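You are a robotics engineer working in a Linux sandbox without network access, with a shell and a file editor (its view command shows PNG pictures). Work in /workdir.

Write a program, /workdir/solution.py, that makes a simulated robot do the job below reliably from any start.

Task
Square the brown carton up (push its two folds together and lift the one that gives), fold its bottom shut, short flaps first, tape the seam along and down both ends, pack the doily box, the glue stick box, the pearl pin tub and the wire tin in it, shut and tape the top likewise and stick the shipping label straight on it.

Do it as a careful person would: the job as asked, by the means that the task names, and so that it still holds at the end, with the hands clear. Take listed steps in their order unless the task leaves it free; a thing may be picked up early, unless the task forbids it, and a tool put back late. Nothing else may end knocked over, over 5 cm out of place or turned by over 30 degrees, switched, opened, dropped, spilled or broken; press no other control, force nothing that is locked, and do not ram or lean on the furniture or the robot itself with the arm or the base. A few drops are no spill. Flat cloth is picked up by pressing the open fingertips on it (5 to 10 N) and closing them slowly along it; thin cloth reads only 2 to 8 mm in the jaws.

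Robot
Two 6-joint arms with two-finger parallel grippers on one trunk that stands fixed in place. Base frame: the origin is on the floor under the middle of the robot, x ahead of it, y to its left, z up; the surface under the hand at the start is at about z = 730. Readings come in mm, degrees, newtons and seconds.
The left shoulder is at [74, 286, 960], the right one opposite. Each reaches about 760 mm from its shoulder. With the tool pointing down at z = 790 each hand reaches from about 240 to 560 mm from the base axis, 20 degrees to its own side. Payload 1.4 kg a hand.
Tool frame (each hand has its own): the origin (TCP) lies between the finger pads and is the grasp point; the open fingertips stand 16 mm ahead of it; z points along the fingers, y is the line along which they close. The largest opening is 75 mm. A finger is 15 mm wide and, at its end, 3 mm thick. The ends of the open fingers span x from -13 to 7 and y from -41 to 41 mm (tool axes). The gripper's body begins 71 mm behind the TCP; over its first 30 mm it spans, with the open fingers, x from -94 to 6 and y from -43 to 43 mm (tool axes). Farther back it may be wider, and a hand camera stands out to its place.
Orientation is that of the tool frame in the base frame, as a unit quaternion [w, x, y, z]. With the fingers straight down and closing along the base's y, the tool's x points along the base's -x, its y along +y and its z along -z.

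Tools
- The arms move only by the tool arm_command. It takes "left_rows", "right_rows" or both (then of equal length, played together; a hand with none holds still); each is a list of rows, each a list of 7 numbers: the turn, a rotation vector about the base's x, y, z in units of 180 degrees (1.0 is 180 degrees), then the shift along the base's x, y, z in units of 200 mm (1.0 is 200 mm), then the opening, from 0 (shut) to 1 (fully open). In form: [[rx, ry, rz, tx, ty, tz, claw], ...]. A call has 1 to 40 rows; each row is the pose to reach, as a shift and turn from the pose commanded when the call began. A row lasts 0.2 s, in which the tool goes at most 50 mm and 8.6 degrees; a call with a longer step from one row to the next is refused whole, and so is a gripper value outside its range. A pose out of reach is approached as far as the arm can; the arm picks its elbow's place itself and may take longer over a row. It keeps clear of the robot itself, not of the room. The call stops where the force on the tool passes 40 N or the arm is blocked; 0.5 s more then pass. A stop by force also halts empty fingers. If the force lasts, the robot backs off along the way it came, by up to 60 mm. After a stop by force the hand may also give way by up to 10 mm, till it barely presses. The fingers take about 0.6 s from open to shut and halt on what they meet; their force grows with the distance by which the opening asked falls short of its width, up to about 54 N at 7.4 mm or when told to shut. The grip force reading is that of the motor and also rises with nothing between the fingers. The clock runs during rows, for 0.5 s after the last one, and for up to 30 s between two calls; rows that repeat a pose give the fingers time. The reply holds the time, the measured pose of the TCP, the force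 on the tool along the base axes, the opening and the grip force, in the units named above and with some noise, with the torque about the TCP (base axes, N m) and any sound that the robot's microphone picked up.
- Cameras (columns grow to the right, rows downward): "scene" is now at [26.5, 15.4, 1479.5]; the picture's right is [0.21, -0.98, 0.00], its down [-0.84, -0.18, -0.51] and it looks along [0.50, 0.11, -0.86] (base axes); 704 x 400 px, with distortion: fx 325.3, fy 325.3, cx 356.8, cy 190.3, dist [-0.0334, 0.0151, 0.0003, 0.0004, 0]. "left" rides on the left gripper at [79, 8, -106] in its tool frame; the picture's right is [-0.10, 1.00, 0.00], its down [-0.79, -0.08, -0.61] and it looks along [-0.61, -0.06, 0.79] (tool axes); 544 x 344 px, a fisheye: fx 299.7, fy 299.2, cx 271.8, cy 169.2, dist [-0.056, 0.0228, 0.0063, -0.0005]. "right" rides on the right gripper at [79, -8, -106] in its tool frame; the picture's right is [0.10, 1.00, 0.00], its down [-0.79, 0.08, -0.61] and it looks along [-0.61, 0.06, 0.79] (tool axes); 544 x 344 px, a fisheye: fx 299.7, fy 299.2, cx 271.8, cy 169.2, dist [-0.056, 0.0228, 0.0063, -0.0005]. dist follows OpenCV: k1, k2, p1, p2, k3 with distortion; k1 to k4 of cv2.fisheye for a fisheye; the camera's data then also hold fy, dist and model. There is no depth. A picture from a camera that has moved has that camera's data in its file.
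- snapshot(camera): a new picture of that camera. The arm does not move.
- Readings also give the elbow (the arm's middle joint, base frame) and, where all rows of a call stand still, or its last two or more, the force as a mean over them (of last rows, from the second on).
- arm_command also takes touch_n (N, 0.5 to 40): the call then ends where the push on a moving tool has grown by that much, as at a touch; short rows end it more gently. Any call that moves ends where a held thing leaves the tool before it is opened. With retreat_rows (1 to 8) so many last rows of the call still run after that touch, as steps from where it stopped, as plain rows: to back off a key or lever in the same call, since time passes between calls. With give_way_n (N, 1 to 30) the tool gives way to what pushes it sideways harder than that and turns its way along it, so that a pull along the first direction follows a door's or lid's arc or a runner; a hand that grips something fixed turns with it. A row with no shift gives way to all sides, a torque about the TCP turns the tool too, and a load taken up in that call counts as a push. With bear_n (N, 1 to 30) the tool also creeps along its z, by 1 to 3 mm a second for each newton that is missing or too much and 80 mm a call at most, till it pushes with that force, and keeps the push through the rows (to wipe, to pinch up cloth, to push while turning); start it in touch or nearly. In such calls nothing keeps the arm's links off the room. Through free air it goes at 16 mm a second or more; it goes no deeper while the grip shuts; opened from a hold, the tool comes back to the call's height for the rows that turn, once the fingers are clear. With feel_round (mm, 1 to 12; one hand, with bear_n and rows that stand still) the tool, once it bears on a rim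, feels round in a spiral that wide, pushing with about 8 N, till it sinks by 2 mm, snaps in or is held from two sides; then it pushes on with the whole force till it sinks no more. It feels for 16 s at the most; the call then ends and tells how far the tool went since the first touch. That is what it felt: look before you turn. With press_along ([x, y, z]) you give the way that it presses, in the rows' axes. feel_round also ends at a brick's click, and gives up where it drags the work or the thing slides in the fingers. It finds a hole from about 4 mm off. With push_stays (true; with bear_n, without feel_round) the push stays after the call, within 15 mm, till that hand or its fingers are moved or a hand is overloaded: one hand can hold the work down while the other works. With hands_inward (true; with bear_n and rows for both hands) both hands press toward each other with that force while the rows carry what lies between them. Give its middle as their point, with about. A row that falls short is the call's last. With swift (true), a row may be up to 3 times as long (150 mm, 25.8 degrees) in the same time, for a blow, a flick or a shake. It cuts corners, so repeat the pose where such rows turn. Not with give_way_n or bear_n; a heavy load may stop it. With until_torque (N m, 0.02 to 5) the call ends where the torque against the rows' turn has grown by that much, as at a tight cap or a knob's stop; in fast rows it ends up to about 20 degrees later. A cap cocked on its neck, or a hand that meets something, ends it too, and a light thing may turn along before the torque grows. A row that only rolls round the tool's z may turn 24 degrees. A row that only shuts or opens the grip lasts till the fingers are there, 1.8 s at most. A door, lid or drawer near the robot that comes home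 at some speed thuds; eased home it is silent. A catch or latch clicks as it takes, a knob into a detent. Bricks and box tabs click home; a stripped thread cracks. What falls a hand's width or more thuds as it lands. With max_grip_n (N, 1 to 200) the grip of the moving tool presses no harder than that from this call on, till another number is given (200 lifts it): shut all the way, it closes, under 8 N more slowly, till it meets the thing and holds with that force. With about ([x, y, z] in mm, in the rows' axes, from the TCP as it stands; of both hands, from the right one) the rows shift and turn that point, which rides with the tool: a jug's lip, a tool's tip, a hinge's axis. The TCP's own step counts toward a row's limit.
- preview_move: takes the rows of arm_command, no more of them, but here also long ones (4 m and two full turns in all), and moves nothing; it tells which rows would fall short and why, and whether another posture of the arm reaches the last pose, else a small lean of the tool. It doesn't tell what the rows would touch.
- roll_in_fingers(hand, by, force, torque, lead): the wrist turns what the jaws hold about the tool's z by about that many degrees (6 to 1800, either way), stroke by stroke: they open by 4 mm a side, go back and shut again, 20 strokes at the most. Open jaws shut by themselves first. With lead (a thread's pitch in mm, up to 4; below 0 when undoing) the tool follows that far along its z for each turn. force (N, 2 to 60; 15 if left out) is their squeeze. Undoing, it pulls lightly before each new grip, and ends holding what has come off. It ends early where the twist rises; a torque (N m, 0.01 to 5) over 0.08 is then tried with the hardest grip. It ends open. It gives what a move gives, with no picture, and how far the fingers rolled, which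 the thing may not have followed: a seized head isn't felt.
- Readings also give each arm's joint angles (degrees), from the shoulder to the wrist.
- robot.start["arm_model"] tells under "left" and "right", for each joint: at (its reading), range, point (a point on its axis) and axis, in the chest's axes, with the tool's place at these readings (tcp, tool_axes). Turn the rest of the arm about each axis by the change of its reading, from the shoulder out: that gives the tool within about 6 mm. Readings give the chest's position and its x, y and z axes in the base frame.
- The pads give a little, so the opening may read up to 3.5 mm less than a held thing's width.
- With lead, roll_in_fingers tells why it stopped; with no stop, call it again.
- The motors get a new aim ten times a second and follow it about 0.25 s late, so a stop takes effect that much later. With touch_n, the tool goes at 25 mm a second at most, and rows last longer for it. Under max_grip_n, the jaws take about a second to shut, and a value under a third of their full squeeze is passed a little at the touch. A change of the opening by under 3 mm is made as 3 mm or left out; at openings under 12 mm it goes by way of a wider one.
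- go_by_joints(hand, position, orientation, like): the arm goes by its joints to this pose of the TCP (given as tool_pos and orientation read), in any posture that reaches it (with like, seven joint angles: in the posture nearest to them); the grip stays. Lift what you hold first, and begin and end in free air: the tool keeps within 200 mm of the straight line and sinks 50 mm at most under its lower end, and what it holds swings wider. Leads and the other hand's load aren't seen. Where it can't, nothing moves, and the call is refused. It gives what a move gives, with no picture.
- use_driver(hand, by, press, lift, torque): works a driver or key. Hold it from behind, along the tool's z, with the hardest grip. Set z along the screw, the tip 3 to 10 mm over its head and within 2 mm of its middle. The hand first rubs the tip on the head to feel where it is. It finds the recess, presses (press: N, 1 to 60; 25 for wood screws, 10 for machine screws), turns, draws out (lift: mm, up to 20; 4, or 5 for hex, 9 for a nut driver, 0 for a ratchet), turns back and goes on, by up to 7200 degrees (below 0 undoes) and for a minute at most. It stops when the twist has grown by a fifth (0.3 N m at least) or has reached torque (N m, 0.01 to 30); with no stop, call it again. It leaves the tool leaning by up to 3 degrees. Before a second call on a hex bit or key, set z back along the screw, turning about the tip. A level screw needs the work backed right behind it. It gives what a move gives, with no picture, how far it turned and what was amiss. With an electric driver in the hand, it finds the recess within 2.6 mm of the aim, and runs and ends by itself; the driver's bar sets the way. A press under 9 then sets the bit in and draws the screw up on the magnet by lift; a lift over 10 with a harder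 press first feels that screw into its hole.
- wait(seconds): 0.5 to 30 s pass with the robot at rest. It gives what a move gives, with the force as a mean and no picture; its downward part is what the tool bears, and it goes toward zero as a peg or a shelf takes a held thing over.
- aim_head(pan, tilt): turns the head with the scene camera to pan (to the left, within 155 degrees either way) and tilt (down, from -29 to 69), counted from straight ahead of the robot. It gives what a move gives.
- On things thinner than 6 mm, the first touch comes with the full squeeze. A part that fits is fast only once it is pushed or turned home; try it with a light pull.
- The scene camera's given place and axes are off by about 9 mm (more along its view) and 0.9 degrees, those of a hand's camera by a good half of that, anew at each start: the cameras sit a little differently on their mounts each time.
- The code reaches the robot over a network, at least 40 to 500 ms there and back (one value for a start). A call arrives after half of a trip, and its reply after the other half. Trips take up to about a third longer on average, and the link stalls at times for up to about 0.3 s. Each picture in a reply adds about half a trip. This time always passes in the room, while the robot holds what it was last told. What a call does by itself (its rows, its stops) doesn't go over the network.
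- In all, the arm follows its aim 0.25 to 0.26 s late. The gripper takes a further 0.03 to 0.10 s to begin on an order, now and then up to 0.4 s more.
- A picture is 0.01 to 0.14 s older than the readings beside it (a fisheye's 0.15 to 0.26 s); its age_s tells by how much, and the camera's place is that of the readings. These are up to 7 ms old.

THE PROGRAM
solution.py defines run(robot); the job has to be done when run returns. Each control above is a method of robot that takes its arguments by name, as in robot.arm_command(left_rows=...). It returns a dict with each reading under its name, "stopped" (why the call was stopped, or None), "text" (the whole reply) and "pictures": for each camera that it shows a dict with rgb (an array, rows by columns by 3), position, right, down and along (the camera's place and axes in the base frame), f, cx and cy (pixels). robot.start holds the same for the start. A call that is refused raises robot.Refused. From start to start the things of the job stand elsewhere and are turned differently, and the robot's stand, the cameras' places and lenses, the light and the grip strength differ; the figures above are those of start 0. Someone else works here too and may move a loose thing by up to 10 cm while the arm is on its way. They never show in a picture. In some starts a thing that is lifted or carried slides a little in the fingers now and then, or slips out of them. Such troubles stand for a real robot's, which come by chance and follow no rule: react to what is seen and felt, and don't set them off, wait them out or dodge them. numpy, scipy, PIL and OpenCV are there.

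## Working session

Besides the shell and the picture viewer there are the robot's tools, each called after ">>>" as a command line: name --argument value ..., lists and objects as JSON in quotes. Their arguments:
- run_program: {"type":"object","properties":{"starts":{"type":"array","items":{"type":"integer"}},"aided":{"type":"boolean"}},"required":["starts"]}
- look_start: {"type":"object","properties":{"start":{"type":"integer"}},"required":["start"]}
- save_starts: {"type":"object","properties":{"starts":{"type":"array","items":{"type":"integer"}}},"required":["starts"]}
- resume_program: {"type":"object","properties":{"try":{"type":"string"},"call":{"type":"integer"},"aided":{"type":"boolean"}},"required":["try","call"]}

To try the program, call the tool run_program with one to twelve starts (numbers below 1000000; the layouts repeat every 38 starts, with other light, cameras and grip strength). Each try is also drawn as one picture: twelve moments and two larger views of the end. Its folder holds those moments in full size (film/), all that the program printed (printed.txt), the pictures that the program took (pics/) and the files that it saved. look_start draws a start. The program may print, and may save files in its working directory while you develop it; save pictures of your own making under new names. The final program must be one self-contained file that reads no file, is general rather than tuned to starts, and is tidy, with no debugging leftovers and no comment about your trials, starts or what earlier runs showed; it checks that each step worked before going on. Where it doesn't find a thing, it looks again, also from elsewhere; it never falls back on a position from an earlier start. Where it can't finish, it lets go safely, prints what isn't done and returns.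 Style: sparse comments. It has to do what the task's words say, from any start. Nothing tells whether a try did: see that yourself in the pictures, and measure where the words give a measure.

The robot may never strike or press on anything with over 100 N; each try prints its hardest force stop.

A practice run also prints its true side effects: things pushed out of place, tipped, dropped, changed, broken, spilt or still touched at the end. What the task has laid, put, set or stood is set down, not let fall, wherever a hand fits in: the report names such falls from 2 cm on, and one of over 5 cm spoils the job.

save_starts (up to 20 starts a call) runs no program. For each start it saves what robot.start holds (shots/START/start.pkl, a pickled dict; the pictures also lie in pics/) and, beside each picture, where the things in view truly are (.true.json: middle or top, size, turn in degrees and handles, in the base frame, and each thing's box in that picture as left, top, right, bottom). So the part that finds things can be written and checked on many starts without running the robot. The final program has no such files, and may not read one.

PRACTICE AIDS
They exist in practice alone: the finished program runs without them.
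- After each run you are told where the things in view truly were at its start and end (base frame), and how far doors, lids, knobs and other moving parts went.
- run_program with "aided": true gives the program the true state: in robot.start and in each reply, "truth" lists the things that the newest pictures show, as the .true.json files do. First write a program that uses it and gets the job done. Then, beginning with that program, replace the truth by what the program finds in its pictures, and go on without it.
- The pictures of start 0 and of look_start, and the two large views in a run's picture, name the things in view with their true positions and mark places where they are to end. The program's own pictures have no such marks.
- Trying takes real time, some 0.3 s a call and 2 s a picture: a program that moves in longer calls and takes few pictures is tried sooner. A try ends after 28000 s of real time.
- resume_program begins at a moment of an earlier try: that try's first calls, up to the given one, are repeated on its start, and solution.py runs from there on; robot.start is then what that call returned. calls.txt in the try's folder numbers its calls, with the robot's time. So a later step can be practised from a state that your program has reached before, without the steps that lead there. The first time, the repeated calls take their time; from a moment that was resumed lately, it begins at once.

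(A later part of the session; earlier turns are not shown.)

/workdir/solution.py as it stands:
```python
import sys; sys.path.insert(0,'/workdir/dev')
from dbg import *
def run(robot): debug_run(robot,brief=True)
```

```bash
cd /workdir/dev; cat job.py
```

```text
from eyes import *

SIDE = {'left': -1, 'right': 1}
SQUARING = vec(380, -20, TABLE), -88.0
# Where the carton stands for its bottom, halfway through its turn, for packing and for its top.
BENCH, HALFWAY, PACKING, FINISH = (vec(x, y, TABLE) for x, y in ((405, -56), (436, -30), (355, 0), (436, -52)))
YAW = -45.0
DRAG_JAWS = 24


def fold_poses(c, yaw, gap):
    """Fingertips at the flat carton's two folds."""
    u = heading(yaw)
    return {'left': (c - u * (LENGTH / 2 + 11 + gap), down(yaw + 90, 0, -35)),
            'right': (c + u * (LENGTH / 2 + WIDTH + 11 + gap), down(yaw + 90, 0, 30))}


def clamp_poses(middle, yaw, swing, gap):
    """Fingertips on the end walls: the hands' poses and the tips' places."""
    u = heading(yaw)
    T = turn(u, swing)
    R = {'left': T @ turn(u, -50) @ down(yaw + 90, 0, -30), 'right': T @ down(yaw, -8)}
    tip = {h: middle + u * SIDE[h] * (LENGTH / 2 + BOARD + gap) for h in HANDS}
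    return {h: (tip[h] - R[h] @ corner, R[h], tip[h]) for h, corner in (('left', vec(0, -3, 16)), ('right', vec(7, 0, 16)))}


def under(poses, height):
    """Prisms under those parts of the hands that come lower than this."""
    balls = hand_balls(10)
    return np.array([(x, y, 0, 2 * r, 2 * r, r, 99) for p, R, *_ in poses
                     for (x, y, z), r in zip(p + balls[:, :3] @ R.T, balls[:, 3]) if z - r < TABLE + height + 8]).reshape(-1, 7)


def squaring_zone(c, yaw, height):
    return np.vstack([prisms(FLAT, c, yaw), under([(p + Z * 16, R) for p, R in fold_poses(c, yaw, 24).values()], height)])


def turning_zone():
    v = heading(YAW + 90)
    return np.vstack([prisms(FOOT, c, YAW) for c in (BENCH, HALFWAY + v * 5, HALFWAY - v * 40, PACKING, FINISH)])


class Hands:
    def __init__(self, rig, eyes):
        self.rig, self.eyes, self.home = rig, eyes, rig.home

    def press(self, h, p, R, force, at=None):
        return self.rig.kin[h].pressing(p, R, force, at)

    def touch_down(self, h, depth=45):
        """Lowers a hand until it touches; returns the TCP's place there."""
        p, R = self.rig.aim[h]
        self.rig.feel(h, [(p - Z * depth, R)], 6, 30, 4)
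        return self.rig.pose(h)[0]

    def bear(self, h, force):
        """Raises or lowers a hand that rests on something till it presses about so hard; returns by how much."""
        total = 0.0
        for _ in range(6):
            self.rig.wait(0.5)
            step = float(np.clip((self.rig.force(h)[2] - force) / 3.5, -3, 4))
            if abs(step) < 0.8:
                break
            self.rig.shift(h, Z * step)
            total += step
        return total

    def arrive(self, goals, height=55):
        self.rig.follow({h: [(*self.rig.eased(h, p + Z * height, R), jaws), (p + Z * 25, R), (p, R)]
                         for h, (p, R, jaws) in goals.items()})


class Dragger(Hands):
    def fits(self, h, poses, jaws, blocks):
        """How well a hand can take these poses among these prisms; not at all if below 0."""
        margin = min(self.rig.kin[h].margin(*pose) for pose in poses) - 4
        if margin < 0:
            return margin
        room = min(clearance(*pose, jaws, blocks) for pose in poses) - 3
        return room if room < 0 else min(margin, 14) + 2 * min(room, 12)

    def drag_plan(self, name, top, good, blocks):
        """The shortest way to draw a thing, with fingertips on this point of it, to a place for which good(c, yaw) holds."""
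        eyes = self.eyes
        c, yaw = eyes.places[name]
        body = footprint(prisms(eyes.lies[name], c, yaw), 30)
        tight = min(gaps(body, blocks).min(), 10) - 3
        inside = room_in(eyes.extent)

        def fit(h, R, way):
            return self.fits(h, [(top + by - R[:, 2] * 16, R) for by in way], DRAG_JAWS, blocks)

        postures = [(abs(pitch) + 2 * abs(roll) + abs(way) / 4 + np.linalg.norm(top - self.rig.kin[h].base) / 10, h,
                     down(bearing(top - self.rig.kin[h].base) + way, pitch, roll))
                    for h, way, pitch, roll in product(HANDS, range(-90, 91, 30), (-35, -20, 0, 20, 35, 50, 60), (-25, 0, 25))]
        postures = [(h, R) for _, h, R in sorted(postures, key=lambda k: k[0]) if fit(h, R, (0 * Z, Z * 30)) >= 0]
        for far, way in product(range(60, 341, 40), range(0, 360, 20)):
            path = np.outer(np.linspace(0, far, far // 30 + 1), heading(way))
            if (inside[cells(top + path[-1])] > 45 and gaps(body + path[:, None], blocks).min() > tight
                    and good(c + path[-1], yaw) and good(c + path[-1] * (1 - 25 / far), yaw)):
                for h, R in postures:
                    if fit(h, R, path[::-1]) >= 0:
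                        return h, R, top, path[-1]
        return None

    def drag(self, name, h, R, top, by):
        rig = self.rig
        p = top - R[:, 2] * 16
        rig.follow({h: [(*rig.eased(h, above(p, 200), R), 75), rig.eased(h, above(p, 80), R, 4)]}, step=40, spin=8)
        c = self.eyes.places[name][0]
        p = p + self.eyes.confirm(h, name, 0.4)[0] - c
        rig.move(h, p + Z * 28, R, DRAG_JAWS)
        rig.shift(h, rig.lag(h) * [1, 1, 0])
        p = self.touch_down(h)
        rig.move(h, *self.press(h, p, R, -Z * 10))
        p[2] += self.bear(h, 10)
        pull = unit(by) * 5
        rig.follow({h: [self.press(h, p + by * t, R, pull * share - Z * 10) for t, share in ((0, 1), (0.5, 1), (1, 1), (1, 0))]}, step=10)
        rig.move(h, rig.pose(h)[0] + Z * 10, R)
        rig.rise(h, 90)


class Folder(Hands):
    snagged = half_shut = False

    def slide_flat(self, c, yaw, goal, goal_yaw):
        rig = self.rig
        R = {h: down((yaw + goal_yaw) / 4 + 45, 0, SIDE[h] * 20) for h in HANDS}
        along = {'left': -45, 'right': 185}
        u, v = axes(yaw)
        across = {h: float(np.clip((300 - (c + u * along[h])[0]) / v[0], 10, 90)) for h in HANDS}

        def spot(h, t):
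            u, v = axes(yaw + (goal_yaw - yaw) * t)
            return c + (goal - c) * t + u * along[h] + v * across[h]

        rig.follow({h: [(*rig.eased(h, spot(h, 0) + Z * 150, R[h]), 0), (spot(h, 0) + Z * 48, R[h])] for h in HANDS}, step=40)
        self.eyes.expect(lying, c, yaw, 2, 20)
        z = {h: self.touch_down(h)[2] - TABLE for h in HANDS}
        paths = {h: [] for h in HANDS}
        for t in [0, 0, *np.linspace(0, 1, 14), 1]:
            for h in HANDS:
                way = spot(h, 1) - spot(h, 0)
                drag = 2.5 * min(1, t * 4) * way / max(15, np.linalg.norm(way))
                paths[h].append(self.press(h, spot(h, t) + Z * z[h], R[h], drag - Z * 5))
        rig.follow(paths)
        rig.follow({h: [(rig.pose(h)[0] + Z * dz, R[h]) for dz in (0, 30)] for h in HANDS})

    def square_up(self, c, yaw):
        """Pushes the folds together, and the one that rises over till the carton stays square."""
        rig = self.rig
        u = heading(yaw)
        R = {h: pose[1] for h, pose in fold_poses(c, yaw, 0).items()}
        jaws = {'left': 0, 'right': 10}

        def beside(h, gap, up):
            return fold_poses(c, yaw, gap)[h][0] + Z * up

        rig.follow({h: [(*rig.eased(h, beside(h, 24, 110), R[h]), jaws[h]), (beside(h, 24, 38), R[h])] for h in HANDS}, step=40)
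        self.eyes.expect(lying, c, yaw, 2)
        z = {h: self.touch_down(h)[2] - TABLE for h in HANDS}
        way = ((26, 3, 0, 0), (24, 3, 0, 0), (4, 3, 0, 0), (0, 1, 2, 0), (0, 0, 4, 1.5), (0, 0, 7, 2.5), (0, 0, 9, 2.5))
        rig.follow({h: [self.press(h, beside(h, gap, z[h] + up), R[h], -u * SIDE[h] * push - Z * weight)
                        for gap, up, push, weight in way] for h in HANDS}, step=6)
        a, b = (rig.pose(h)[0] for h in HANDS)
        hinge = b - WIDTH * tilted(u, Z, 2)

        def arc(plan):
            push = [f * tilted(u, Z, 0.6 * (t - 2)) for t, f in plan]
            rig.follow({'left': [self.press('left', a, R['left'], u * np.dot(f, u) - Z * 2.5) for f in push],
                        'right': [self.press('right', hinge + WIDTH * tilted(u, Z, t), R['right'], -f)
                                  for (t, _), f in zip(plan, push)]})

        arc([(2, 13), (3, 16), (5, 17), (8, 17), (12, 17), (16, 16), (20, 15), (25, 14), (30, 12), (35, 11), (40, 10)])
        if np.dot(rig.pose('right')[0] - rig.pose('left')[0] - (b - a), u) > -15:
            raise Upset("the carton's fold didn't rise")
        arc([(t, np.interp(t, (40, 60, 90), (10, 7, 5))) for t in range(45, 91, 5)])
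        hinge += u * np.dot(rig.pose('left')[0] - a, u) + Z * self.bear('right', 6)
        a = rig.pose('left')[0]
        rig.follow({'left': [(a - u * back + Z * up, R['left']) for back, up in ((12, 8), (35, 80), (170, 200))]})
        rig.follow({'right': [self.press('right', hinge + WIDTH * tilted(u, Z, t), R['right'], -Z * 3) for t in range(94, 135, 4)]})
        rig.wait(1)
        rig.follow({'right': [(hinge + WIDTH * tilted(u, Z, t) + 4 * tilted(u, Z, t - 90), R['right']) for t in range(130, 79, -5)]})
        rig.shift('right', Z * 60 + u * 30)

    def stand_up(self, c, yaw, level, goal, check):
        """Lifts the lying carton by its near upper flap and stands it on its far end, with the upper hinges at this level."""
        rig = self.rig
        start = c + heading(yaw + 90) * (level - HEIGHT / 2)
        end = goal - heading(YAW + 90) * (WIDTH / 2 + BOARD)

        def hold(tilt, slack=0, lift=0, back=0):
            u, v = axes(np.interp(tilt, (30, 85), (yaw, YAW)))
            edge = start + (end - start) * np.interp(tilt, (28, 65), (0, 1)) + Z * lift
            T = turn(u, -tilt)
            p = edge + T @ (-v * (level + 41) + Z * (WIDTH + 1.5 * BOARD) - u * 15)
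            z = -T @ tilted(-v, Z, slack)
            R = frame(tilted(z, u, 24 if level == TALL else 44), np.cross(u, z))
            return p - R[:, 2] * back, R

        p, R = hold(0, 30, 0, 75)
        rig.follow({'left': [(p + Z * 60, R, 75), (p, R)]})
        check()
        rig.move('left', *hold(0, 30))
        rig.follow({'left': [(*hold(30 * k, 30 - 30 * k), 75 - 75 * k) for k in np.linspace(0, 1, 9)]}, max_grip_n=30)
        rig.grip('left', 0, 30)
        rig.follow({'left': [hold(t, 0, np.interp(t, (30, 35, 60, 90), (15, 25, 40, 50))) for t in range(30, 91, 5)]},
                   step=20, spin=5, carrying=True)
        self.touch_down('left', 70)
        rig.grip('left', 50)
        rig.shift('left', Z * 55 - heading(YAW) * 30)

    def fold(self, h, hinge, inward, posture, last, holder, long=False, twist=0.0):
        """Pushes a flap round its hinge with a fingertip; posture(tip, deg) gives the hand's pose for that."""
        rig = self.rig
        lag = 0.0
        held, was = rig.aim[holder], rig.pose(holder)[0]
        for stage in ((-15, -5, 3, 10, 16, 22, 28), (35, 45), (*range(55, last, 12), last)):
            paths = {h: [], holder: []}
            for deg in stage:
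                if long:
                    tip = inward * 49 * math.sin(math.radians(deg)) + Z * np.interp(deg, (25, 45, 60, 90), (48, 37, 27, 1))
                else:
                    tip = np.interp(deg, (0, 65, 120), (52, 51, 48)) * tilted(Z, inward, deg)
                strength = np.interp(deg, (-5, 25, 60), (0, 9, 8) if long else (0, 6, 5))
                force = strength * tilted(inward, -Z, min(deg + (0 if long else 15), 90))
                p, R, jaws = posture(hinge + tip - 2 * tilted(inward, -Z, deg), deg)
                paths[h].append((*self.press(h, p + inward * lag * np.interp(deg, (45, 90), (1, 0.3)), R, force), jaws))
                turned = turn(Z, np.interp(deg, (3, 22), (0, twist))) @ held[1]
                paths[holder].append(self.press(holder, held[0], turned, -force * [1, 1, 0], p))
            rig.follow(paths, step=12)
            lag += np.dot(p - rig.pose(h)[0] + rig.pose(holder)[0] - was, inward)
            trace('fold', h, long, deg, round(lag), rig.pose(holder)[0] - was, rig.force(h))
            if deg < last and lag > 27:
                self.snagged = True
                raise Upset("a flap doesn't give way")

    def crease_right(self, c, yaw, skew, level):
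        """Creases the right short flap against its wall, so that it stays down by itself, and takes hold of the near long one."""
        rig = self.rig
        u, v = axes(yaw)
        short = {h: c + Z * (level - BOARD) + u * SIDE[h] * (LENGTH + BOARD) / 2 for h in HANDS}
        R, across = down(yaw + 90, 25, 6), down(yaw, 15)

        def astride_end(inward, up, jaws):
            return short['right'] - u * inward + Z * up - R[:, 2] * 16 - R[:, 1] * jaws / 2, R, jaws

        first = {'right': astride_end(-28, 46, 70), 'left': (short['left'] + 45 * tilted(Z, -u, 6), down(yaw + skew, 20, -6), 70)}
        rig.follow({h: [(*rig.eased(h, p + Z * 70, turned), jaws)] for h, (p, turned, jaws) in first.items()}, step=40)
        self.eyes.expect(lambda *at: upright(*at, level, OPEN), c, yaw, skew)
        self.arrive({h: first[h] for h in HANDS if h == 'left' or not self.snagged})
        rig.grip('left', 0)
        if self.snagged:  # long flaps that lean inward bar the short one's way
            tips = [c + u * 70 + v * aside + Z * (level + up) for aside, up in ((0, 115), (0, 44), (88, 40), (-88, 40), (0, 44), (0, 115))]
            rig.follow({'right': [(*rig.eased('right', tip - R[:, 2] * 16, R, 6), 0) for tip in tips]}, step=20)
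            self.arrive({'right': first['right']}, 70)
        self.fold('right', short['right'], -u, lambda tip, deg: (tip - R[:, 2] * 16 + u * 38, R, 70), 110, 'left', twist=90 - skew)
        rig.follow({'right': [astride_end(36, -32, 50), astride_end(26, -38, 34), astride_end(16, -38, 18)]}, step=6, max_grip_n=200)
        rig.wait(1.5)
        rig.follow({'right': [astride_end(*k) for k in ((26, -38, 36), (38, -28, 56), (44, -8, 70), (44, 25, 70), (30, 95, 70))]}, step=14)
        self.arrive({'right': (c + Z * (level + 45) - v * (WIDTH + BOARD) / 2 + u * 62, across, 70)})
        rig.grip('right', 0)
        rig.grip('left', 40)
        rig.rise('left', 55)

    def shut(self, c, yaw, skew, level):
        """Folds the four upper flaps, whose long hinges are at this level, short flaps first."""
        rig = self.rig
        u, v = axes(yaw)
        short = c + Z * (level - BOARD) - u * (LENGTH + BOARD) / 2
        if not self.half_shut:
            self.crease_right(c, yaw, skew, level)

        # The left hand straddles the far long flap: one finger folds the short flap, the other will back the carton.
        def astride_side(tip, deg):
            R = down(yaw, np.interp(deg, (30, 80), (35, 12)))
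            return tip - R[:, 2] * 16 - R[:, 0] * np.interp(deg, (30, 80), (-8, 4)) + v * 50, R, 62

        self.arrive({'left': astride_side(short - u * 25 + Z * 48, 0)})
        self.fold('left', short, u, astride_side, 92, 'right')
        rig.grip('right', 40)
        rig.rise('right', 60)

        along = float(np.clip(np.dot(rig.pose('left')[0] - c, u), -65, -30))
        near, far = (c + Z * level + v * side * (WIDTH + BOARD) / 2 + u * along for side in (-1, 1))

        def corner(tip, deg):
            R = down(yaw, 0, 45)
            return tip - R[:, 2] * 16 - R[:, 1] * 37.5, R, 75

        rig.move('right', *corner(near - v * 45 + u * 80 + Z * 115, 0))
        self.arrive({'right': corner(near - v * 32 + Z * 48, 0)}, 30)
        self.fold('right', near, v, corner, 90, 'left', long=True)
        self.half_shut = True
        rig.move('right', *self.press('right', *rig.pose('right'), -Z * 12 + v))
        far = far + v * np.clip(np.dot(rig.pose('left')[0] - far, v) + 29, 0, 25)
        trace('far', np.dot(far - c, v) - (WIDTH + BOARD) / 2)

        def closed(tip, deg):
            R = down(yaw, 40)
            return tip - R[:, 2] * 16 - R[:, 0] * 4 - v * 2, R, 0

        p, held = rig.pose('left')
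        rig.follow({'left': [(p, held), (p + Z * 25, down(yaw, 20)), (p + Z * 55, down(yaw, 35)),
                             (far + Z * 105 + v * 10, down(yaw, 45), 62),
                             closed(far + v * 38 + Z * 90, 0), closed(far + v * 34 + Z * 48, 0)]}, step=20)
        self.fold('left', far, -v, closed, 90, 'right', long=True)
        rig.wait(2)
        self.half_shut = self.snagged = False
        rig.follow({'left': [closed(far - v * back + Z * up, 0) for back, up in ((40, 25), (20, 55), (-10, 120))],
                    'right': [corner(near + v * back + Z * up, 0) for back, up in ((40, 25), (20, 55), (-10, 120))]}, step=14)

    def carry(self, way, check):
        """Clamps the end walls between both hands and leads them along a way of (middle, yaw, swing)."""
        rig = self.rig

        def clamp(at, gap=0.0, push=0.0, up=0.0):
            poses = clamp_poses(at[0] + Z * up, *at[1:], gap)
            return {h: (*self.press(h, p, R, -heading(at[1]) * SIDE[h] * push, tip), 0) for h, (p, R, tip) in poses.items()}

        def go(*poses, **options):
            rig.follow({h: [p[h] for p in poses] for h in HANDS}, **options)

        def clear(at, up):
            return {h: (*rig.eased(h, *pose[:2]), pose[2]) for h, pose in clamp(at, 26, 0, up).items()}

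        first, last = way[0], way[-1]
        go(clear(first, 170), step=40)
        check()
        go(clear(first, 70), clamp(first, 18), step=35)
        go(clamp(first, 0, 2.5), clamp(first, 0, 9), step=6)
        go(*(clamp(at, 0, 9) for at in way), step=12, spin=5)
        go(clamp(last, 0, 4), clamp(last), clamp(last, 20), step=8)
        go(clear(last, 70), clear(last, 170), step=35)

    def slide(self, c, yaw, goal, height, check):
        """Pushes the carton over the table, clamped at this height."""
        def swing(at):
            return np.interp(at[0], (300, 400), (12, 35))

        way = [(c + (goal - c) * t + Z * height, yaw + (YAW - yaw) * t) for t in np.linspace(0, 1, 9)]
        self.carry([(at, way_yaw, swing(at)) for at, way_yaw in way], check)

    def tip(self, c, yaw, check):
        """A quarter turn away from the robot: most of it in the air, the rest over the carton's lower edge."""
        # The axis lies nearer than the centre of mass, so that the weight helps.
        nearer, before = 42, 105
        after, v = WIDTH / 2 + BOARD + nearer, heading(YAW + 90)
        reach, goal = math.hypot(before, after), HALFWAY - v * 20
        start, end = c - heading(yaw + 90) * nearer, goal - v * after * 0.4
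        way = [(start + (end - start) * t + Z * np.interp(t, (0, 0.1, 0.5), (before, before + 25, reach + 8)),
                yaw + (YAW - yaw) * t, 70 - 64 * t) for t in np.linspace(0, 1, 11)]
        way += [(goal - v * after * back + Z * up, YAW, 6)
                for back, up in ((0.33, 0.94 * reach), (0.16, 0.85 * reach), (0, after + 4), (0, after - 5))]
        self.carry(way, check)
```

```bash
cd /workdir; cp final.py solution.py; cp final.py fallback_141.py
```

```text
(no output)
```

>>> run_program --starts '[5017,5018,5019,5020,5021,5022,5023,5024,5025,5026,5027,5028]'

```text
start 5017: the program ran to its end; ended at 1038 s after 563 calls; force stops 0; side effects: none; picture: runs/141_start5017/film.png
truly, at the start (base frame, mm): brown carton middle [374.0, -62.0, 732.0], turned -79.0 degrees; doily box middle [421.0, 171.0, 746.0], turned 13.0 degrees; brown carton inside top [335.0, -69.0, 803.0], turned -79.0 degrees; glue stick box middle [384.0, 356.0, 741.0], turned 84.0 degrees; pearl pin tub middle [769.0, -385.0, 747.0], turned 51.0 degrees; wire tin middle [683.0, -338.0, 743.0], turned -94.0 degrees; shipping label middle [549.0, 273.0, 805.0], turned -90.0 degrees; brown carton left wall middle [369.0, -32.0, 738.0], turned to 2.0 degrees (shut 90.0, open 0.0); brown carton left bottom flap middle [293.0, -47.0, 738.0], turned to 0.0 degrees (shut 90.0, open 0.0); brown carton left top flap middle [445.0, -17.0, 738.0], turned to 0.0 degrees (shut 90.0, open 0.0); brown carton front bottom flap middle [294.0, -77.0, 732.0], turned to 0.0 degrees (shut 90.0, open 0.0); teal tape gun middle [507.0, -485.0, 759.0], turned 21.0 degrees; brown carton front top flap middle [454.0, -46.0, 732.0], turned to 0.0 degrees (shut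 90.0, open 0.0); label feeder middle [575.0, 273.0, 767.0], turned -90.0 degrees; brown carton right bottom flap middle [331.0, -243.0, 734.0], turned to -0.0 degrees (shut 90.0, open 0.0); brown carton back bottom flap middle [321.0, -215.0, 741.0], turned to 0.0 degrees (shut 90.0, open 0.0)
truly, at the end (base frame, mm): brown carton middle [473.0, -11.0, 777.0], turned -52.0 degrees; shipping label middle [400.0, -69.0, 826.0], turned -141.0 degrees; doily ruffle middle [285.0, 504.0, 769.0], turned 31.0 degrees; doily ruffle middle [202.0, 488.0, 769.0], turned -16.0 degrees; ribbon bow middle [390.0, 524.0, 762.0], turned 101.0 degrees; doily ruffle middle [268.0, 588.0, 769.0], turned -110.0 degrees; doily ruffle middle [186.0, 572.0, 769.0], turned -157.0 degrees; pick board middle [277.0, 546.0, 743.0], turned -79.0 degrees; doily ruffle middle [351.0, 604.0, 769.0], turned -63.0 degrees; teal tape gun middle [510.0, -490.0, 759.0], turned 23.0 degrees; label feeder middle [575.0, 273.0, 767.0], turned -90.0 degrees; brown carton back wall middle [364.0, -105.0, 777.0], turned to 92.7 degrees (shut 90.0, open 0.0); brown carton back top flap middle [392.0, -83.0, 823.0], turned to 90.2 degrees (shut 90.0, open 0.0); brown carton right top flap middle [458.0, -111.0, 819.0], turned to 89.9 degrees (shut 90.0, open 0.0); brown carton right wall middle [482.0, -138.0, 777.0], turned to 87.3 degrees (shut 90.0, open 0.0)
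truly, parts that move: brown carton left wall turns from 90 (shut) to 0 (open) degrees: 2 at the start, 2 to 135 on the way, 87.3 at the end; brown carton left bottom flap turns from 90 (shut) to 0 (open) degrees: 0 at the start, -5.3 to 98 on the way, 89.7 at the end; brown carton left top flap turns from 90 (shut) to 0 (open) degrees: 0 at the start, -5.5 to 96.1 on the way, 89.9 at the end; brown carton front bottom flap turns from 90 (shut) to 0 (open) degrees: 0 at the start, -0.3 to 90.4 on the way, 90 at the end; brown carton front top flap turns from 90 (shut) to 0 (open) degrees: 0 at the start, -1.4 to 90.3 on the way, 90.2 at the end; brown carton right bottom flap turns from 90 (shut) to 0 (open) degrees: -0 at the start, -0 to 159.7 on the way, 89.7 at the end; brown carton back bottom flap turns from 90 (shut) to 0 (open) degrees: 0 at the start, -1.3 to 90.3 on the way, 90 at the end; brown carton back wall turns from 90 (shut) to 0 (open) degrees: 178 at the start, 45 to 178 on the way, 92.7 at the end
The carton is packed, taped and labelled.

start 5018: the program ran to its end; ended at 1191 s after 549 calls; force stops 0; side effects: none; picture: runs/141_start5018/film.png
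truly, at the start (base frame, mm): brown carton middle [386.0, 0.0, 732.0], turned -88.0 degrees; doily box middle [496.0, 194.0, 746.0], turned -64.0 degrees; brown carton inside top [347.0, -1.0, 803.0], turned -88.0 degrees; glue stick box middle [346.0, 247.0, 741.0], turned -36.0 degrees; pearl pin tub middle [630.0, -142.0, 747.0], turned 127.0 degrees; wire tin middle [788.0, -315.0, 743.0], turned 159.0 degrees; shipping label middle [539.0, 330.0, 805.0], turned -91.0 degrees; brown carton left wall middle [385.0, 30.0, 738.0], turned to 2.0 degrees (shut 90.0, open 0.0); brown carton left bottom flap middle [308.0, 27.0, 738.0], turned to 0.0 degrees (shut 90.0, open 0.0); brown carton left top flap middle [463.0, 33.0, 738.0], turned to 0.0 degrees (shut 90.0, open 0.0); brown carton front bottom flap middle [305.0, -3.0, 732.0], turned to 0.0 degrees (shut 90.0, open 0.0); teal tape gun middle [497.0, -400.0, 759.0], turned 16.0 degrees; brown carton front top flap middle [467.0, 3.0, 732.0], turned to 0.0 degrees (shut 90.0, open 0.0); label feeder middle [565.0, 330.0, 767.0], turned -91.0 degrees; brown carton back wall middle [391.0, -140.0, 741.0], turned to 178.0 degrees (shut 90.0, open 0.0); brown carton back bottom flap middle [310.0, -143.0, 741.0], turned to 0.0 degrees (shut 90.0, open 0.0)
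truly, at the end (base frame, mm): brown carton middle [480.0, 0.0, 777.0], turned -49.0 degrees; glue stick box middle [446.0, -8.0, 748.0], turned -47.0 degrees; shipping label middle [413.0, -59.0, 826.0], turned -139.0 degrees; doily ruffle middle [202.0, 558.0, 769.0], turned -16.0 degrees; doily ruffle middle [285.0, 574.0, 769.0], turned 31.0 degrees; ribbon bow middle [390.0, 595.0, 762.0], turned 101.0 degrees; doily ruffle middle [186.0, 643.0, 769.0], turned -157.0 degrees; doily ruffle middle [268.0, 659.0, 769.0], turned -110.0 degrees; pick board middle [277.0, 617.0, 743.0], turned -79.0 degrees; teal tape gun middle [496.0, -400.0, 759.0], turned 16.0 degrees; doily ruffle middle [351.0, 675.0, 769.0], turned -63.0 degrees; label feeder middle [565.0, 330.0, 767.0], turned -91.0 degrees; brown carton back wall middle [377.0, -99.0, 777.0], turned to 92.6 degrees (shut 90.0, open 0.0); brown carton back top flap middle [403.0, -76.0, 823.0], turned to 90.1 degrees (shut 90.0, open 0.0); brown carton right top flap middle [471.0, -100.0, 819.0], turned to 90.4 degrees (shut 90.0, open 0.0); brown carton right wall middle [496.0, -126.0, 777.0], turned to 87.4 degrees (shut 90.0, open 0.0)
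truly, parts that move: brown carton left wall turns from 90 (shut) to 0 (open) degrees: 2 at the start, 2 to 135 on the way, 87.4 at the end; brown carton left bottom flap turns from 90 (shut) to 0 (open) degrees: 0 at the start, -4.9 to 98 on the way, 89.7 at the end; brown carton left top flap turns from 90 (shut) to 0 (open) degrees: 0 at the start, -5.1 to 98.3 on the way, 89.8 at the end; brown carton front bottom flap turns from 90 (shut) to 0 (open) degrees: 0 at the start, -1.5 to 90.5 on the way, 90 at the end; brown carton front top flap turns from 90 (shut) to 0 (open) degrees: 0 at the start, -5.2 to 90.4 on the way, 90.2 at the end; brown carton back wall turns from 90 (shut) to 0 (open) degrees: 178 at the start, 45 to 178 on the way, 92.6 at the end; brown carton back bottom flap turns from 90 (shut) to 0 (open) degrees: 0 at the start, -1.8 to 90.4 on the way, 90 at the end; brown carton right bottom flap turns from 90 (shut) to 0 (open) degrees: -0 at the start, -0 to 159.3 on the way, 89.7 at the end
The carton is packed, taped and labelled.

start 5019: the program ran to its end; ended at 1181 s after 635 calls; force stops 0; side effects: none; picture: runs/141_start5019/film.png
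truly, at the start (base frame, mm): doily box middle [642.0, 86.0, 746.0], turned -51.0 degrees; brown carton inside top [388.0, 114.0, 803.0], turned -124.0 degrees; glue stick box middle [723.0, 376.0, 741.0], turned -149.0 degrees; pearl pin tub middle [433.0, -229.0, 747.0], turned -12.0 degrees; wire tin middle [445.0, -408.0, 743.0], turned 155.0 degrees; shipping label middle [781.0, 204.0, 805.0], turned -135.0 degrees; brown carton left bottom flap middle [374.0, 160.0, 738.0], turned to 0.0 degrees (shut 90.0, open 0.0); brown carton front bottom flap middle [354.0, 137.0, 732.0], turned to 0.0 degrees (shut 90.0, open 0.0); brown carton left wall middle [438.0, 117.0, 738.0], turned to 2.0 degrees (shut 90.0, open 0.0); teal tape gun middle [215.0, -301.0, 759.0], turned -24.0 degrees; brown carton left top flap middle [502.0, 73.0, 738.0], turned to 0.0 degrees (shut 90.0, open 0.0); brown carton back bottom flap middle [275.0, 21.0, 741.0], turned to 0.0 degrees (shut 90.0, open 0.0); brown carton front top flap middle [488.0, 46.0, 732.0], turned to 0.0 degrees (shut 90.0, open 0.0); brown carton back wall middle [343.0, -24.0, 741.0], turned to 178.0 degrees (shut 90.0, open 0.0); brown carton right bottom flap middle [262.0, -6.0, 734.0], turned to -0.0 degrees (shut 90.0, open 0.0); brown carton right wall middle [326.0, -49.0, 734.0], turned to 2.0 degrees (shut 90.0, open 0.0)
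truly, at the end (base frame, mm): brown carton middle [478.0, -5.0, 777.0], turned -48.0 degrees; brown carton inside top [424.0, -53.0, 738.0], turned -48.0 degrees; shipping label middle [407.0, -64.0, 825.0], turned -139.0 degrees; teal tape gun middle [384.0, -451.0, 759.0], turned 64.0 degrees; brown carton back wall middle [375.0, -106.0, 777.0], turned to 92.7 degrees (shut 90.0, open 0.0); brown carton back top flap middle [402.0, -82.0, 823.0], turned to 90.1 degrees (shut 90.0, open 0.0); brown carton right top flap middle [470.0, -106.0, 819.0], turned to 89.9 degrees (shut 90.0, open 0.0); brown carton right wall middle [495.0, -131.0, 777.0], turned to 87.3 degrees (shut 90.0, open 0.0)
truly, parts that move: brown carton left bottom flap turns from 90 (shut) to 0 (open) degrees: 0 at the start, -5.4 to 100.3 on the way, 89.7 at the end; brown carton front bottom flap turns from 90 (shut) to 0 (open) degrees: 0 at the start, -1 to 90.4 on the way, 90 at the end; brown carton left wall turns from 90 (shut) to 0 (open) degrees: 2 at the start, 2 to 135 on the way, 87.3 at the end; brown carton left top flap turns from 90 (shut) to 0 (open) degrees: 0 at the start, -5.7 to 97.7 on the way, 89.8 at the end; brown carton back bottom flap turns from 90 (shut) to 0 (open) degrees: 0 at the start, -2.7 to 90.3 on the way, 90 at the end; brown carton front top flap turns from 90 (shut) to 0 (open) degrees: 0 at the start, -5.8 to 90.3 on the way, 90.2 at the end; brown carton back wall turns from 90 (shut) to 0 (open) degrees: 178 at the start, 45 to 178 on the way, 92.7 at the end; brown carton right bottom flap turns from 90 (shut) to 0 (open) degrees: -0 at the start, -0 to 157 on the way, 89.7 at the end
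The carton is packed, taped and labelled.

start 5020: the program ran to its end; ended at 987 s after 548 calls; force stops 0; side effects: none; picture: runs/141_start5020/film.png
truly, at the start (base frame, mm): brown carton middle [386.0, -143.0, 732.0], turned -83.0 degrees; doily box middle [390.0, 85.0, 746.0], turned -10.0 degrees; brown carton inside top [346.0, -148.0, 803.0], turned -83.0 degrees; glue stick box middle [331.0, 309.0, 741.0], turned 155.0 degrees; pearl pin tub middle [602.0, -252.0, 747.0], turned 42.0 degrees; wire tin middle [658.0, -312.0, 743.0], turned -84.0 degrees; shipping label middle [562.0, 288.0, 805.0], turned -84.0 degrees; doily ruffle middle [249.0, 539.0, 769.0], turned 31.0 degrees; doily ruffle middle [167.0, 523.0, 769.0], turned -16.0 degrees; ribbon bow middle [355.0, 559.0, 762.0], turned 101.0 degrees; doily ruffle middle [233.0, 623.0, 769.0], turned -110.0 degrees; pick board middle [241.0, 581.0, 743.0], turned -79.0 degrees; doily ruffle middle [316.0, 639.0, 769.0], turned -63.0 degrees; doily ruffle middle [151.0, 607.0, 769.0], turned -157.0 degrees; brown carton back bottom flap middle [323.0, -292.0, 741.0], turned to 0.0 degrees (shut 90.0, open 0.0); teal tape gun middle [474.0, -450.0, 759.0], turned 20.0 degrees
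truly, at the end (base frame, mm): brown carton middle [474.0, -13.0, 777.0], turned -53.0 degrees; glue stick box middle [440.0, -19.0, 748.0], turned 128.0 degrees; shipping label middle [397.0, -64.0, 825.0], turned -143.0 degrees; doily ruffle middle [249.0, 539.0, 769.0], turned 31.0 degrees; doily ruffle middle [167.0, 523.0, 769.0], turned -16.0 degrees; ribbon bow middle [355.0, 559.0, 762.0], turned 101.0 degrees; doily ruffle middle [233.0, 623.0, 769.0], turned -110.0 degrees; pick board middle [241.0, 581.0, 743.0], turned -79.0 degrees; doily ruffle middle [316.0, 639.0, 769.0], turned -63.0 degrees; doily ruffle middle [151.0, 607.0, 769.0], turned -157.0 degrees; teal tape gun middle [469.0, -449.0, 759.0], turned 19.0 degrees; label feeder middle [588.0, 291.0, 767.0], turned -84.0 degrees; brown carton back wall middle [363.0, -104.0, 777.0], turned to 92.7 degrees (shut 90.0, open 0.0); brown carton back top flap middle [391.0, -83.0, 823.0], turned to 90.1 degrees (shut 90.0, open 0.0); brown carton right top flap middle [457.0, -113.0, 819.0], turned to 90.2 degrees (shut 90.0, open 0.0); brown carton right wall middle [479.0, -140.0, 777.0], turned to 87.3 degrees (shut 90.0, open 0.0)
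truly, parts that move: brown carton back bottom flap turns from 90 (shut) to 0 (open) degrees: 0 at the start, -1.3 to 90.3 on the way, 90 at the end; brown carton left wall turns from 90 (shut) to 0 (open) degrees: 2 at the start, 2 to 135 on the way, 87.3 at the end; brown carton left top flap turns from 90 (shut) to 0 (open) degrees: 0 at the start, -5.6 to 96.1 on the way, 89.8 at the end; brown carton left bottom flap turns from 90 (shut) to 0 (open) degrees: 0 at the start, -5.6 to 97.1 on the way, 89.7 at the end; brown carton front top flap turns from 90 (shut) to 0 (open) degrees: 0 at the start, -1.4 to 90.4 on the way, 90.2 at the end; brown carton front bottom flap turns from 90 (shut) to 0 (open) degrees: 0 at the start, 0 to 90.4 on the way, 90 at the end; brown carton back wall turns from 90 (shut) to 0 (open) degrees: 178 at the start, 45 to 178 on the way, 92.7 at the end; brown carton back top flap turns from 90 (shut) to 0 (open) degrees: 0 at the start, -0.4 to 90.4 on the way, 90.1 at the end
The carton is packed, taped and labelled.

start 5021: the program ran to its end; ended at 1019 s after 588 calls; force stops 0; side effects: none; picture: runs/141_start5021/film.png
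truly, at the start (base frame, mm): brown carton middle [319.0, -80.0, 732.0], turned -51.0 degrees; doily box middle [430.0, 112.0, 746.0], turned -31.0 degrees; brown carton inside top [289.0, -105.0, 803.0], turned -51.0 degrees; glue stick box middle [284.0, 119.0, 741.0], turned -145.0 degrees; pearl pin tub middle [593.0, -295.0, 747.0], turned -167.0 degrees; wire tin middle [653.0, -371.0, 743.0], turned -29.0 degrees; shipping label middle [567.0, 284.0, 805.0], turned -113.0 degrees; ribbon bow middle [320.0, 524.0, 762.0], turned 101.0 degrees; doily ruffle middle [214.0, 504.0, 769.0], turned 31.0 degrees; doily ruffle middle [280.0, 604.0, 769.0], turned -63.0 degrees; doily ruffle middle [198.0, 588.0, 769.0], turned -110.0 degrees; pick board middle [206.0, 546.0, 743.0], turned -79.0 degrees; doily ruffle middle [132.0, 488.0, 769.0], turned -16.0 degrees; doily ruffle middle [115.0, 572.0, 769.0], turned -157.0 degrees; teal tape gun middle [436.0, -485.0, 759.0], turned 21.0 degrees; brown carton right bottom flap middle [366.0, -261.0, 734.0], turned to -0.0 degrees (shut 90.0, open 0.0)
truly, at the end (base frame, mm): brown carton middle [475.0, -12.0, 777.0], turned -51.0 degrees; shipping label middle [401.0, -66.0, 825.0], turned -140.0 degrees; doily ruffle middle [214.0, 504.0, 769.0], turned 31.0 degrees; ribbon bow middle [320.0, 524.0, 762.0], turned 101.0 degrees; doily ruffle middle [132.0, 488.0, 769.0], turned -16.0 degrees; doily ruffle middle [280.0, 604.0, 769.0], turned -63.0 degrees; doily ruffle middle [198.0, 588.0, 769.0], turned -110.0 degrees; pick board middle [206.0, 546.0, 743.0], turned -79.0 degrees; teal tape gun middle [436.0, -483.0, 759.0], turned 21.0 degrees; label feeder middle [591.0, 274.0, 767.0], turned -113.0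 degrees; brown carton back wall middle [368.0, -107.0, 777.0], turned to 92.7 degrees (shut 90.0, open 0.0); brown carton back top flap middle [396.0, -85.0, 823.0], turned to 90.1 degrees (shut 90.0, open 0.0); brown carton right top flap middle [462.0, -112.0, 819.0], turned to 90.2 degrees (shut 90.0, open 0.0); brown carton right wall middle [486.0, -139.0, 777.0], turned to 87.3 degrees (shut 90.0, open 0.0)
truly, parts that move: brown carton right bottom flap turns from 90 (shut) to 0 (open) degrees: -0 at the start, -0 to 163.9 on the way, 89.7 at the end; brown carton back bottom flap turns from 90 (shut) to 0 (open) degrees: 0 at the start, -1.3 to 90.3 on the way, 90 at the end; brown carton left top flap turns from 90 (shut) to 0 (open) degrees: 0 at the start, -5 to 95.8 on the way, 89.8 at the end; brown carton front top flap turns from 90 (shut) to 0 (open) degrees: 0 at the start, -1.3 to 90.3 on the way, 90.2 at the end; brown carton left wall turns from 90 (shut) to 0 (open) degrees: 2 at the start, 2 to 135 on the way, 87.3 at the end; brown carton left bottom flap turns from 90 (shut) to 0 (open) degrees: 0 at the start, -5 to 96.7 on the way, 89.7 at the end; brown carton front bottom flap turns from 90 (shut) to 0 (open) degrees: 0 at the start, 0 to 90.4 on the way, 90 at the end; brown carton back top flap turns from 90 (shut) to 0 (open) degrees: 0 at the start, -0.9 to 90.3 on the way, 90.1 at the end
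The carton is packed, taped and labelled.

start 5022: the program ran to its end; ended at 716 s after 396 calls; force stops 0; side effects: none; picture: runs/141_start5022/film.png
truly, at the start (base frame, mm): brown carton middle [428.0, -118.0, 732.0], turned -79.0 degrees; doily box middle [341.0, 159.0, 746.0], turned 22.0 degrees; brown carton inside top [389.0, -125.0, 803.0], turned -79.0 degrees; glue stick box middle [407.0, 292.0, 741.0], turned -25.0 degrees; pearl pin tub middle [703.0, -320.0, 747.0], turned -118.0 degrees; wire tin middle [748.0, -397.0, 743.0], turned -61.0 degrees; shipping label middle [580.0, 295.0, 805.0], turned -113.0 degrees; doily ruffle middle [285.0, 504.0, 769.0], turned 31.0 degrees; ribbon bow middle [390.0, 524.0, 762.0], turned 101.0 degrees; doily ruffle middle [351.0, 604.0, 769.0], turned -63.0 degrees; doily ruffle middle [268.0, 588.0, 769.0], turned -110.0 degrees; doily ruffle middle [202.0, 488.0, 769.0], turned -16.0 degrees; pick board middle [277.0, 546.0, 743.0], turned -79.0 degrees; doily ruffle middle [186.0, 572.0, 769.0], turned -157.0 degrees; brown carton back bottom flap middle [375.0, -271.0, 741.0], turned to 0.0 degrees (shut 90.0, open 0.0); brown carton front bottom flap middle [348.0, -134.0, 732.0], turned to 0.0 degrees (shut 90.0, open 0.0)
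truly, at the end (base frame, mm): brown carton middle [409.0, 42.0, 777.0], turned -46.0 degrees; doily box middle [331.0, -2.0, 753.0], turned -45.0 degrees; brown carton inside top [358.0, -8.0, 738.0], turned -46.0 degrees; glue stick box middle [392.0, 19.0, 748.0], turned -46.0 degrees; pearl pin tub middle [553.0, -295.0, 747.0], turned -115.0 degrees; wire tin middle [767.0, -481.0, 743.0], turned -58.0 degrees; shipping label middle [580.0, 295.0, 805.0], turned -113.0 degrees; doily ruffle middle [285.0, 504.0, 769.0], turned 31.0 degrees; doily ruffle middle [202.0, 488.0, 769.0], turned -16.0 degrees; ribbon bow middle [390.0, 524.0, 762.0], turned 101.0 degrees; doily ruffle middle [268.0, 588.0, 769.0], turned -110.0 degrees; doily ruffle middle [186.0, 572.0, 769.0], turned -157.0 degrees; pick board middle [277.0, 546.0, 743.0], turned -79.0 degrees; doily ruffle middle [351.0, 604.0, 769.0], turned -63.0 degrees; teal tape gun middle [482.0, -461.0, 759.0], turned 56.0 degrees; brown carton left top flap middle [289.0, 63.0, 855.0], turned to 0.0 degrees (shut 90.0, open 0.0)
truly, parts that move: brown carton back bottom flap turns from 90 (shut) to 0 (open) degrees: 0 at the start, -1.3 to 90.3 on the way, 90 at the end; brown carton front bottom flap turns from 90 (shut) to 0 (open) degrees: 0 at the start, 0 to 90.5 on the way, 90.1 at the end; brown carton left wall turns from 90 (shut) to 0 (open) degrees: 2 at the start, 2 to 135 on the way, 87.2 at the end; brown carton left top flap turns from 90 (shut) to 0 (open) degrees: 0 at the start, 0 to 0 on the way, 0 at the end; brown carton left bottom flap turns from 90 (shut) to 0 (open) degrees: 0 at the start, -5.3 to 96.1 on the way, 89.8 at the end; brown carton front top flap turns from 90 (shut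) to 0 (open) degrees: 0 at the start, -1.3 to 2.6 on the way, 0.7 at the end; brown carton back wall turns from 90 (shut) to 0 (open) degrees: 178 at the start, 45 to 178 on the way, 92.8 at the end; brown carton back top flap turns from 90 (shut) to 0 (open) degrees: 0 at the start, -0.7 to 1.4 on the way, 0 at the end
Stopped: the wire tin can't be brought into the carton. Not done: packing the wire tin, packing the pearl pin tub, folding the top shut, taping the top, sticking the label on, putting the tape gun back

start 5023: the program ran to its end; ended at 1096 s after 550 calls; force stops 0; side effects: none; picture: runs/141_start5023/film.png
truly, at the start (base frame, mm): brown carton middle [306.0, -113.0, 732.0], turned -93.0 degrees; doily box middle [319.0, 128.0, 746.0], turned 50.0 degrees; brown carton inside top [267.0, -111.0, 803.0], turned -93.0 degrees; glue stick box middle [334.0, 320.0, 741.0], turned 7.0 degrees; pearl pin tub middle [527.0, -245.0, 747.0], turned -25.0 degrees; wire tin middle [618.0, -343.0, 743.0], turned -36.0 degrees; shipping label middle [496.0, 265.0, 805.0], turned -85.0 degrees; brown carton left bottom flap middle [231.0, -78.0, 738.0], turned to 0.0 degrees (shut 90.0, open 0.0); brown carton left wall middle [308.0, -83.0, 738.0], turned to 2.0 degrees (shut 90.0, open 0.0); brown carton front bottom flap middle [225.0, -108.0, 732.0], turned to 0.0 degrees (shut 90.0, open 0.0); brown carton left top flap middle [385.0, -88.0, 738.0], turned to 0.0 degrees (shut 90.0, open 0.0); brown carton front top flap middle [388.0, -118.0, 732.0], turned to 0.0 degrees (shut 90.0, open 0.0); teal tape gun middle [436.0, -485.0, 759.0], turned 21.0 degrees; brown carton right bottom flap middle [219.0, -278.0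, 734.0], turned to -0.0 degrees (shut 90.0, open 0.0); brown carton right wall middle [296.0, -283.0, 734.0], turned to 2.0 degrees (shut 90.0, open 0.0); brown carton back bottom flap middle [217.0, -248.0, 741.0], turned to 0.0 degrees (shut 90.0, open 0.0)
truly, at the end (base frame, mm): brown carton middle [471.0, -9.0, 777.0], turned -52.0 degrees; shipping label middle [399.0, -60.0, 825.0], turned -141.0 degrees; doily ruffle middle [214.0, 504.0, 769.0], turned 31.0 degrees; ribbon bow middle [320.0, 524.0, 762.0], turned 101.0 degrees; doily ruffle middle [132.0, 488.0, 769.0], turned -16.0 degrees; doily ruffle middle [280.0, 604.0, 769.0], turned -63.0 degrees; doily ruffle middle [198.0, 588.0, 769.0], turned -110.0 degrees; pick board middle [206.0, 546.0, 743.0], turned -79.0 degrees; teal tape gun middle [436.0, -487.0, 759.0], turned 22.0 degrees; label feeder middle [522.0, 267.0, 767.0], turned -85.0 degrees; brown carton back wall middle [361.0, -101.0, 777.0], turned to 92.7 degrees (shut 90.0, open 0.0); brown carton back top flap middle [389.0, -79.0, 823.0], turned to 90.1 degrees (shut 90.0, open 0.0); brown carton right top flap middle [455.0, -108.0, 819.0], turned to 90.9 degrees (shut 90.0, open 0.0); brown carton right wall middle [478.0, -136.0, 777.0], turned to 87.3 degrees (shut 90.0, open 0.0)
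truly, parts that move: brown carton left bottom flap turns from 90 (shut) to 0 (open) degrees: 0 at the start, -5.1 to 96.7 on the way, 89.7 at the end; brown carton left wall turns from 90 (shut) to 0 (open) degrees: 2 at the start, 2 to 135 on the way, 87.3 at the end; brown carton front bottom flap turns from 90 (shut) to 0 (open) degrees: 0 at the start, -0.2 to 90.5 on the way, 90 at the end; brown carton left top flap turns from 90 (shut) to 0 (open) degrees: 0 at the start, -5.3 to 97 on the way, 89.8 at the end; brown carton front top flap turns from 90 (shut) to 0 (open) degrees: 0 at the start, -1.3 to 90.4 on the way, 90.1 at the end; brown carton right bottom flap turns from 90 (shut) to 0 (open) degrees: -0 at the start, -0 to 161 on the way, 89.7 at the end; brown carton right wall turns from 90 (shut) to 0 (open) degrees: 2 at the start, 2 to 91 on the way, 87.3 at the end; brown carton back bottom flap turns from 90 (shut) to 0 (open) degrees: 0 at the start, -1.4 to 90.3 on the way, 90 at the end
The carton is packed, taped and labelled.

start 5024: the program ran to its end; ended at 1119 s after 552 calls; force stops 0; side effects: none; picture: runs/141_start5024/film.png
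truly, at the start (base frame, mm): brown carton middle [356.0, -30.0, 732.0], turned -43.0 degrees; doily box middle [326.0, 211.0, 746.0], turned 2.0 degrees; brown carton inside top [329.0, -58.0, 803.0], turned -43.0 degrees; glue stick box middle [340.0, 405.0, 741.0], turned -35.0 degrees; pearl pin tub middle [587.0, -252.0, 747.0], turned -64.0 degrees; wire tin middle [712.0, -293.0, 743.0], turned 35.0 degrees; shipping label middle [474.0, 318.0, 805.0], turned -86.0 degrees; teal tape gun middle [430.0, -409.0, 759.0], turned 22.0 degrees; brown carton left top flap middle [387.0, 47.0, 738.0], turned to 0.0 degrees (shut 90.0, open 0.0); brown carton left wall middle [334.0, -9.0, 738.0], turned to 2.0 degrees (shut 90.0, open 0.0); brown carton front top flap middle [412.0, 30.0, 732.0], turned to 0.0 degrees (shut 90.0, open 0.0); brown carton left bottom flap middle [281.0, -65.0, 738.0], turned to 0.0 degrees (shut 90.0, open 0.0); label feeder middle [500.0, 320.0, 767.0], turned -86.0 degrees; brown carton front bottom flap middle [300.0, -89.0, 732.0], turned to 0.0 degrees (shut 90.0, open 0.0); brown carton right bottom flap middle [427.0, -203.0, 734.0], turned to -0.0 degrees (shut 90.0, open 0.0); brown carton back bottom flap middle [402.0, -185.0, 741.0], turned to 0.0 degrees (shut 90.0, open 0.0)
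truly, at the end (base frame, mm): brown carton middle [473.0, -8.0, 777.0], turned -50.0 degrees; shipping label middle [397.0, -61.0, 826.0], turned -139.0 degrees; doily ruffle middle [214.0, 574.0, 769.0], turned 31.0 degrees; ribbon bow middle [320.0, 595.0, 762.0], turned 101.0 degrees; teal tape gun middle [427.0, -408.0, 759.0], turned 21.0 degrees; doily ruffle middle [132.0, 558.0, 769.0], turned -16.0 degrees; label feeder middle [500.0, 320.0, 767.0], turned -86.0 degrees; doily ruffle middle [198.0, 659.0, 769.0], turned -110.0 degrees; pick board middle [206.0, 617.0, 743.0], turned -79.0 degrees; doily ruffle middle [280.0, 675.0, 769.0], turned -63.0 degrees; brown carton back wall middle [367.0, -105.0, 777.0], turned to 92.7 degrees (shut 90.0, open 0.0); brown carton back top flap middle [394.0, -82.0, 823.0], turned to 90.1 degrees (shut 90.0, open 0.0); brown carton right top flap middle [461.0, -108.0, 819.0], turned to 91.0 degrees (shut 90.0, open 0.0); brown carton right wall middle [485.0, -134.0, 777.0], turned to 87.3 degrees (shut 90.0, open 0.0)
truly, parts that move: brown carton left top flap turns from 90 (shut) to 0 (open) degrees: 0 at the start, -5.3 to 98.3 on the way, 89.8 at the end; brown carton left wall turns from 90 (shut) to 0 (open) degrees: 2 at the start, 2 to 134.8 on the way, 87.3 at the end; brown carton front top flap turns from 90 (shut) to 0 (open) degrees: 0 at the start, -6.6 to 90.3 on the way, 90.1 at the end; brown carton left bottom flap turns from 90 (shut) to 0 (open) degrees: 0 at the start, -4.8 to 97.1 on the way, 89.7 at the end; brown carton front bottom flap turns from 90 (shut) to 0 (open) degrees: 0 at the start, 0 to 90.5 on the way, 90 at the end; brown carton right bottom flap turns from 90 (shut)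 to 0 (open) degrees: -0 at the start, -0 to 159.6 on the way, 89.7 at the end; brown carton back bottom flap turns from 90 (shut) to 0 (open) degrees: 0 at the start, -1.3 to 90.4 on the way, 90 at the end; brown carton back top flap turns from 90 (shut) to 0 (open) degrees: 0 at the start, -1.9 to 90.4 on the way, 90.1 at the end
The carton is packed, taped and labelled.

start 5025: the program ran to its end; ended at 1010 s after 549 calls; force stops 0; side effects: none; picture: runs/141_start5025/film.png
truly, at the start (base frame, mm): brown carton middle [330.0, -93.0, 732.0], turned -61.0 degrees; doily box middle [431.0, 116.0, 746.0], turned -151.0 degrees; brown carton inside top [296.0, -113.0, 803.0], turned -61.0 degrees; glue stick box middle [339.0, 202.0, 741.0], turned 131.0 degrees; pearl pin tub middle [576.0, -238.0, 747.0], turned -53.0 degrees; wire tin middle [581.0, -337.0, 743.0], turned -138.0 degrees; shipping label middle [546.0, 307.0, 805.0], turned -126.0 degrees; ribbon bow middle [320.0, 524.0, 762.0], turned 101.0 degrees; doily ruffle middle [280.0, 604.0, 769.0], turned -63.0 degrees; doily ruffle middle [214.0, 504.0, 769.0], turned 31.0 degrees; doily ruffle middle [198.0, 588.0, 769.0], turned -110.0 degrees; pick board middle [206.0, 546.0, 743.0], turned -79.0 degrees; doily ruffle middle [132.0, 488.0, 769.0], turned -16.0 degrees; doily ruffle middle [115.0, 572.0, 769.0], turned -157.0 degrees; teal tape gun middle [436.0, -485.0, 759.0], turned 21.0 degrees; label feeder middle [567.0, 292.0, 767.0], turned -126.0 degrees
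truly, at the end (base frame, mm): shipping label middle [404.0, -64.0, 825.0], turned -147.0 degrees; doily ruffle middle [214.0, 504.0, 769.0], turned 31.0 degrees; ribbon bow middle [320.0, 524.0, 762.0], turned 101.0 degrees; doily ruffle middle [132.0, 488.0, 769.0], turned -16.0 degrees; doily ruffle middle [280.0, 604.0, 769.0], turned -63.0 degrees; doily ruffle middle [198.0, 588.0, 769.0], turned -110.0 degrees; pick board middle [206.0, 546.0, 743.0], turned -79.0 degrees; teal tape gun middle [433.0, -485.0, 759.0], turned 21.0 degrees; label feeder middle [568.0, 293.0, 767.0], turned -127.0 degrees; brown carton back wall middle [365.0, -99.0, 777.0], turned to 92.7 degrees (shut 90.0, open 0.0); brown carton back top flap middle [393.0, -78.0, 823.0], turned to 90.1 degrees (shut 90.0, open 0.0); brown carton right top flap middle [459.0, -107.0, 819.0], turned to 89.8 degrees (shut 90.0, open 0.0); brown carton right wall middle [482.0, -135.0, 777.0], turned to 87.3 degrees (shut 90.0, open 0.0)
truly, parts that move: brown carton back bottom flap turns from 90 (shut) to 0 (open) degrees: 0 at the start, -1.3 to 90.4 on the way, 90 at the end; brown carton back wall turns from 90 (shut) to 0 (open) degrees: 178 at the start, 45 to 178 on the way, 92.7 at the end; brown carton left top flap turns from 90 (shut) to 0 (open) degrees: 0 at the start, -5.5 to 96.9 on the way, 89.8 at the end; brown carton left wall turns from 90 (shut) to 0 (open) degrees: 2 at the start, 2 to 135 on the way, 87.3 at the end; brown carton front top flap turns from 90 (shut) to 0 (open) degrees: 0 at the start, -1.3 to 90.3 on the way, 90.1 at the end; brown carton left bottom flap turns from 90 (shut) to 0 (open) degrees: 0 at the start, -5.2 to 96.6 on the way, 89.7 at the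 end; brown carton front bottom flap turns from 90 (shut) to 0 (open) degrees: 0 at the start, -0.4 to 90.5 on the way, 90 at the end; brown carton back top flap turns from 90 (shut) to 0 (open) degrees: 0 at the start, -1.1 to 90.3 on the way, 90.1 at the end
The carton is packed, taped and labelled.

start 5026: the program ran to its end; ended at 1059 s after 544 calls; force stops 0; side effects: none; picture: runs/141_start5026/film.png
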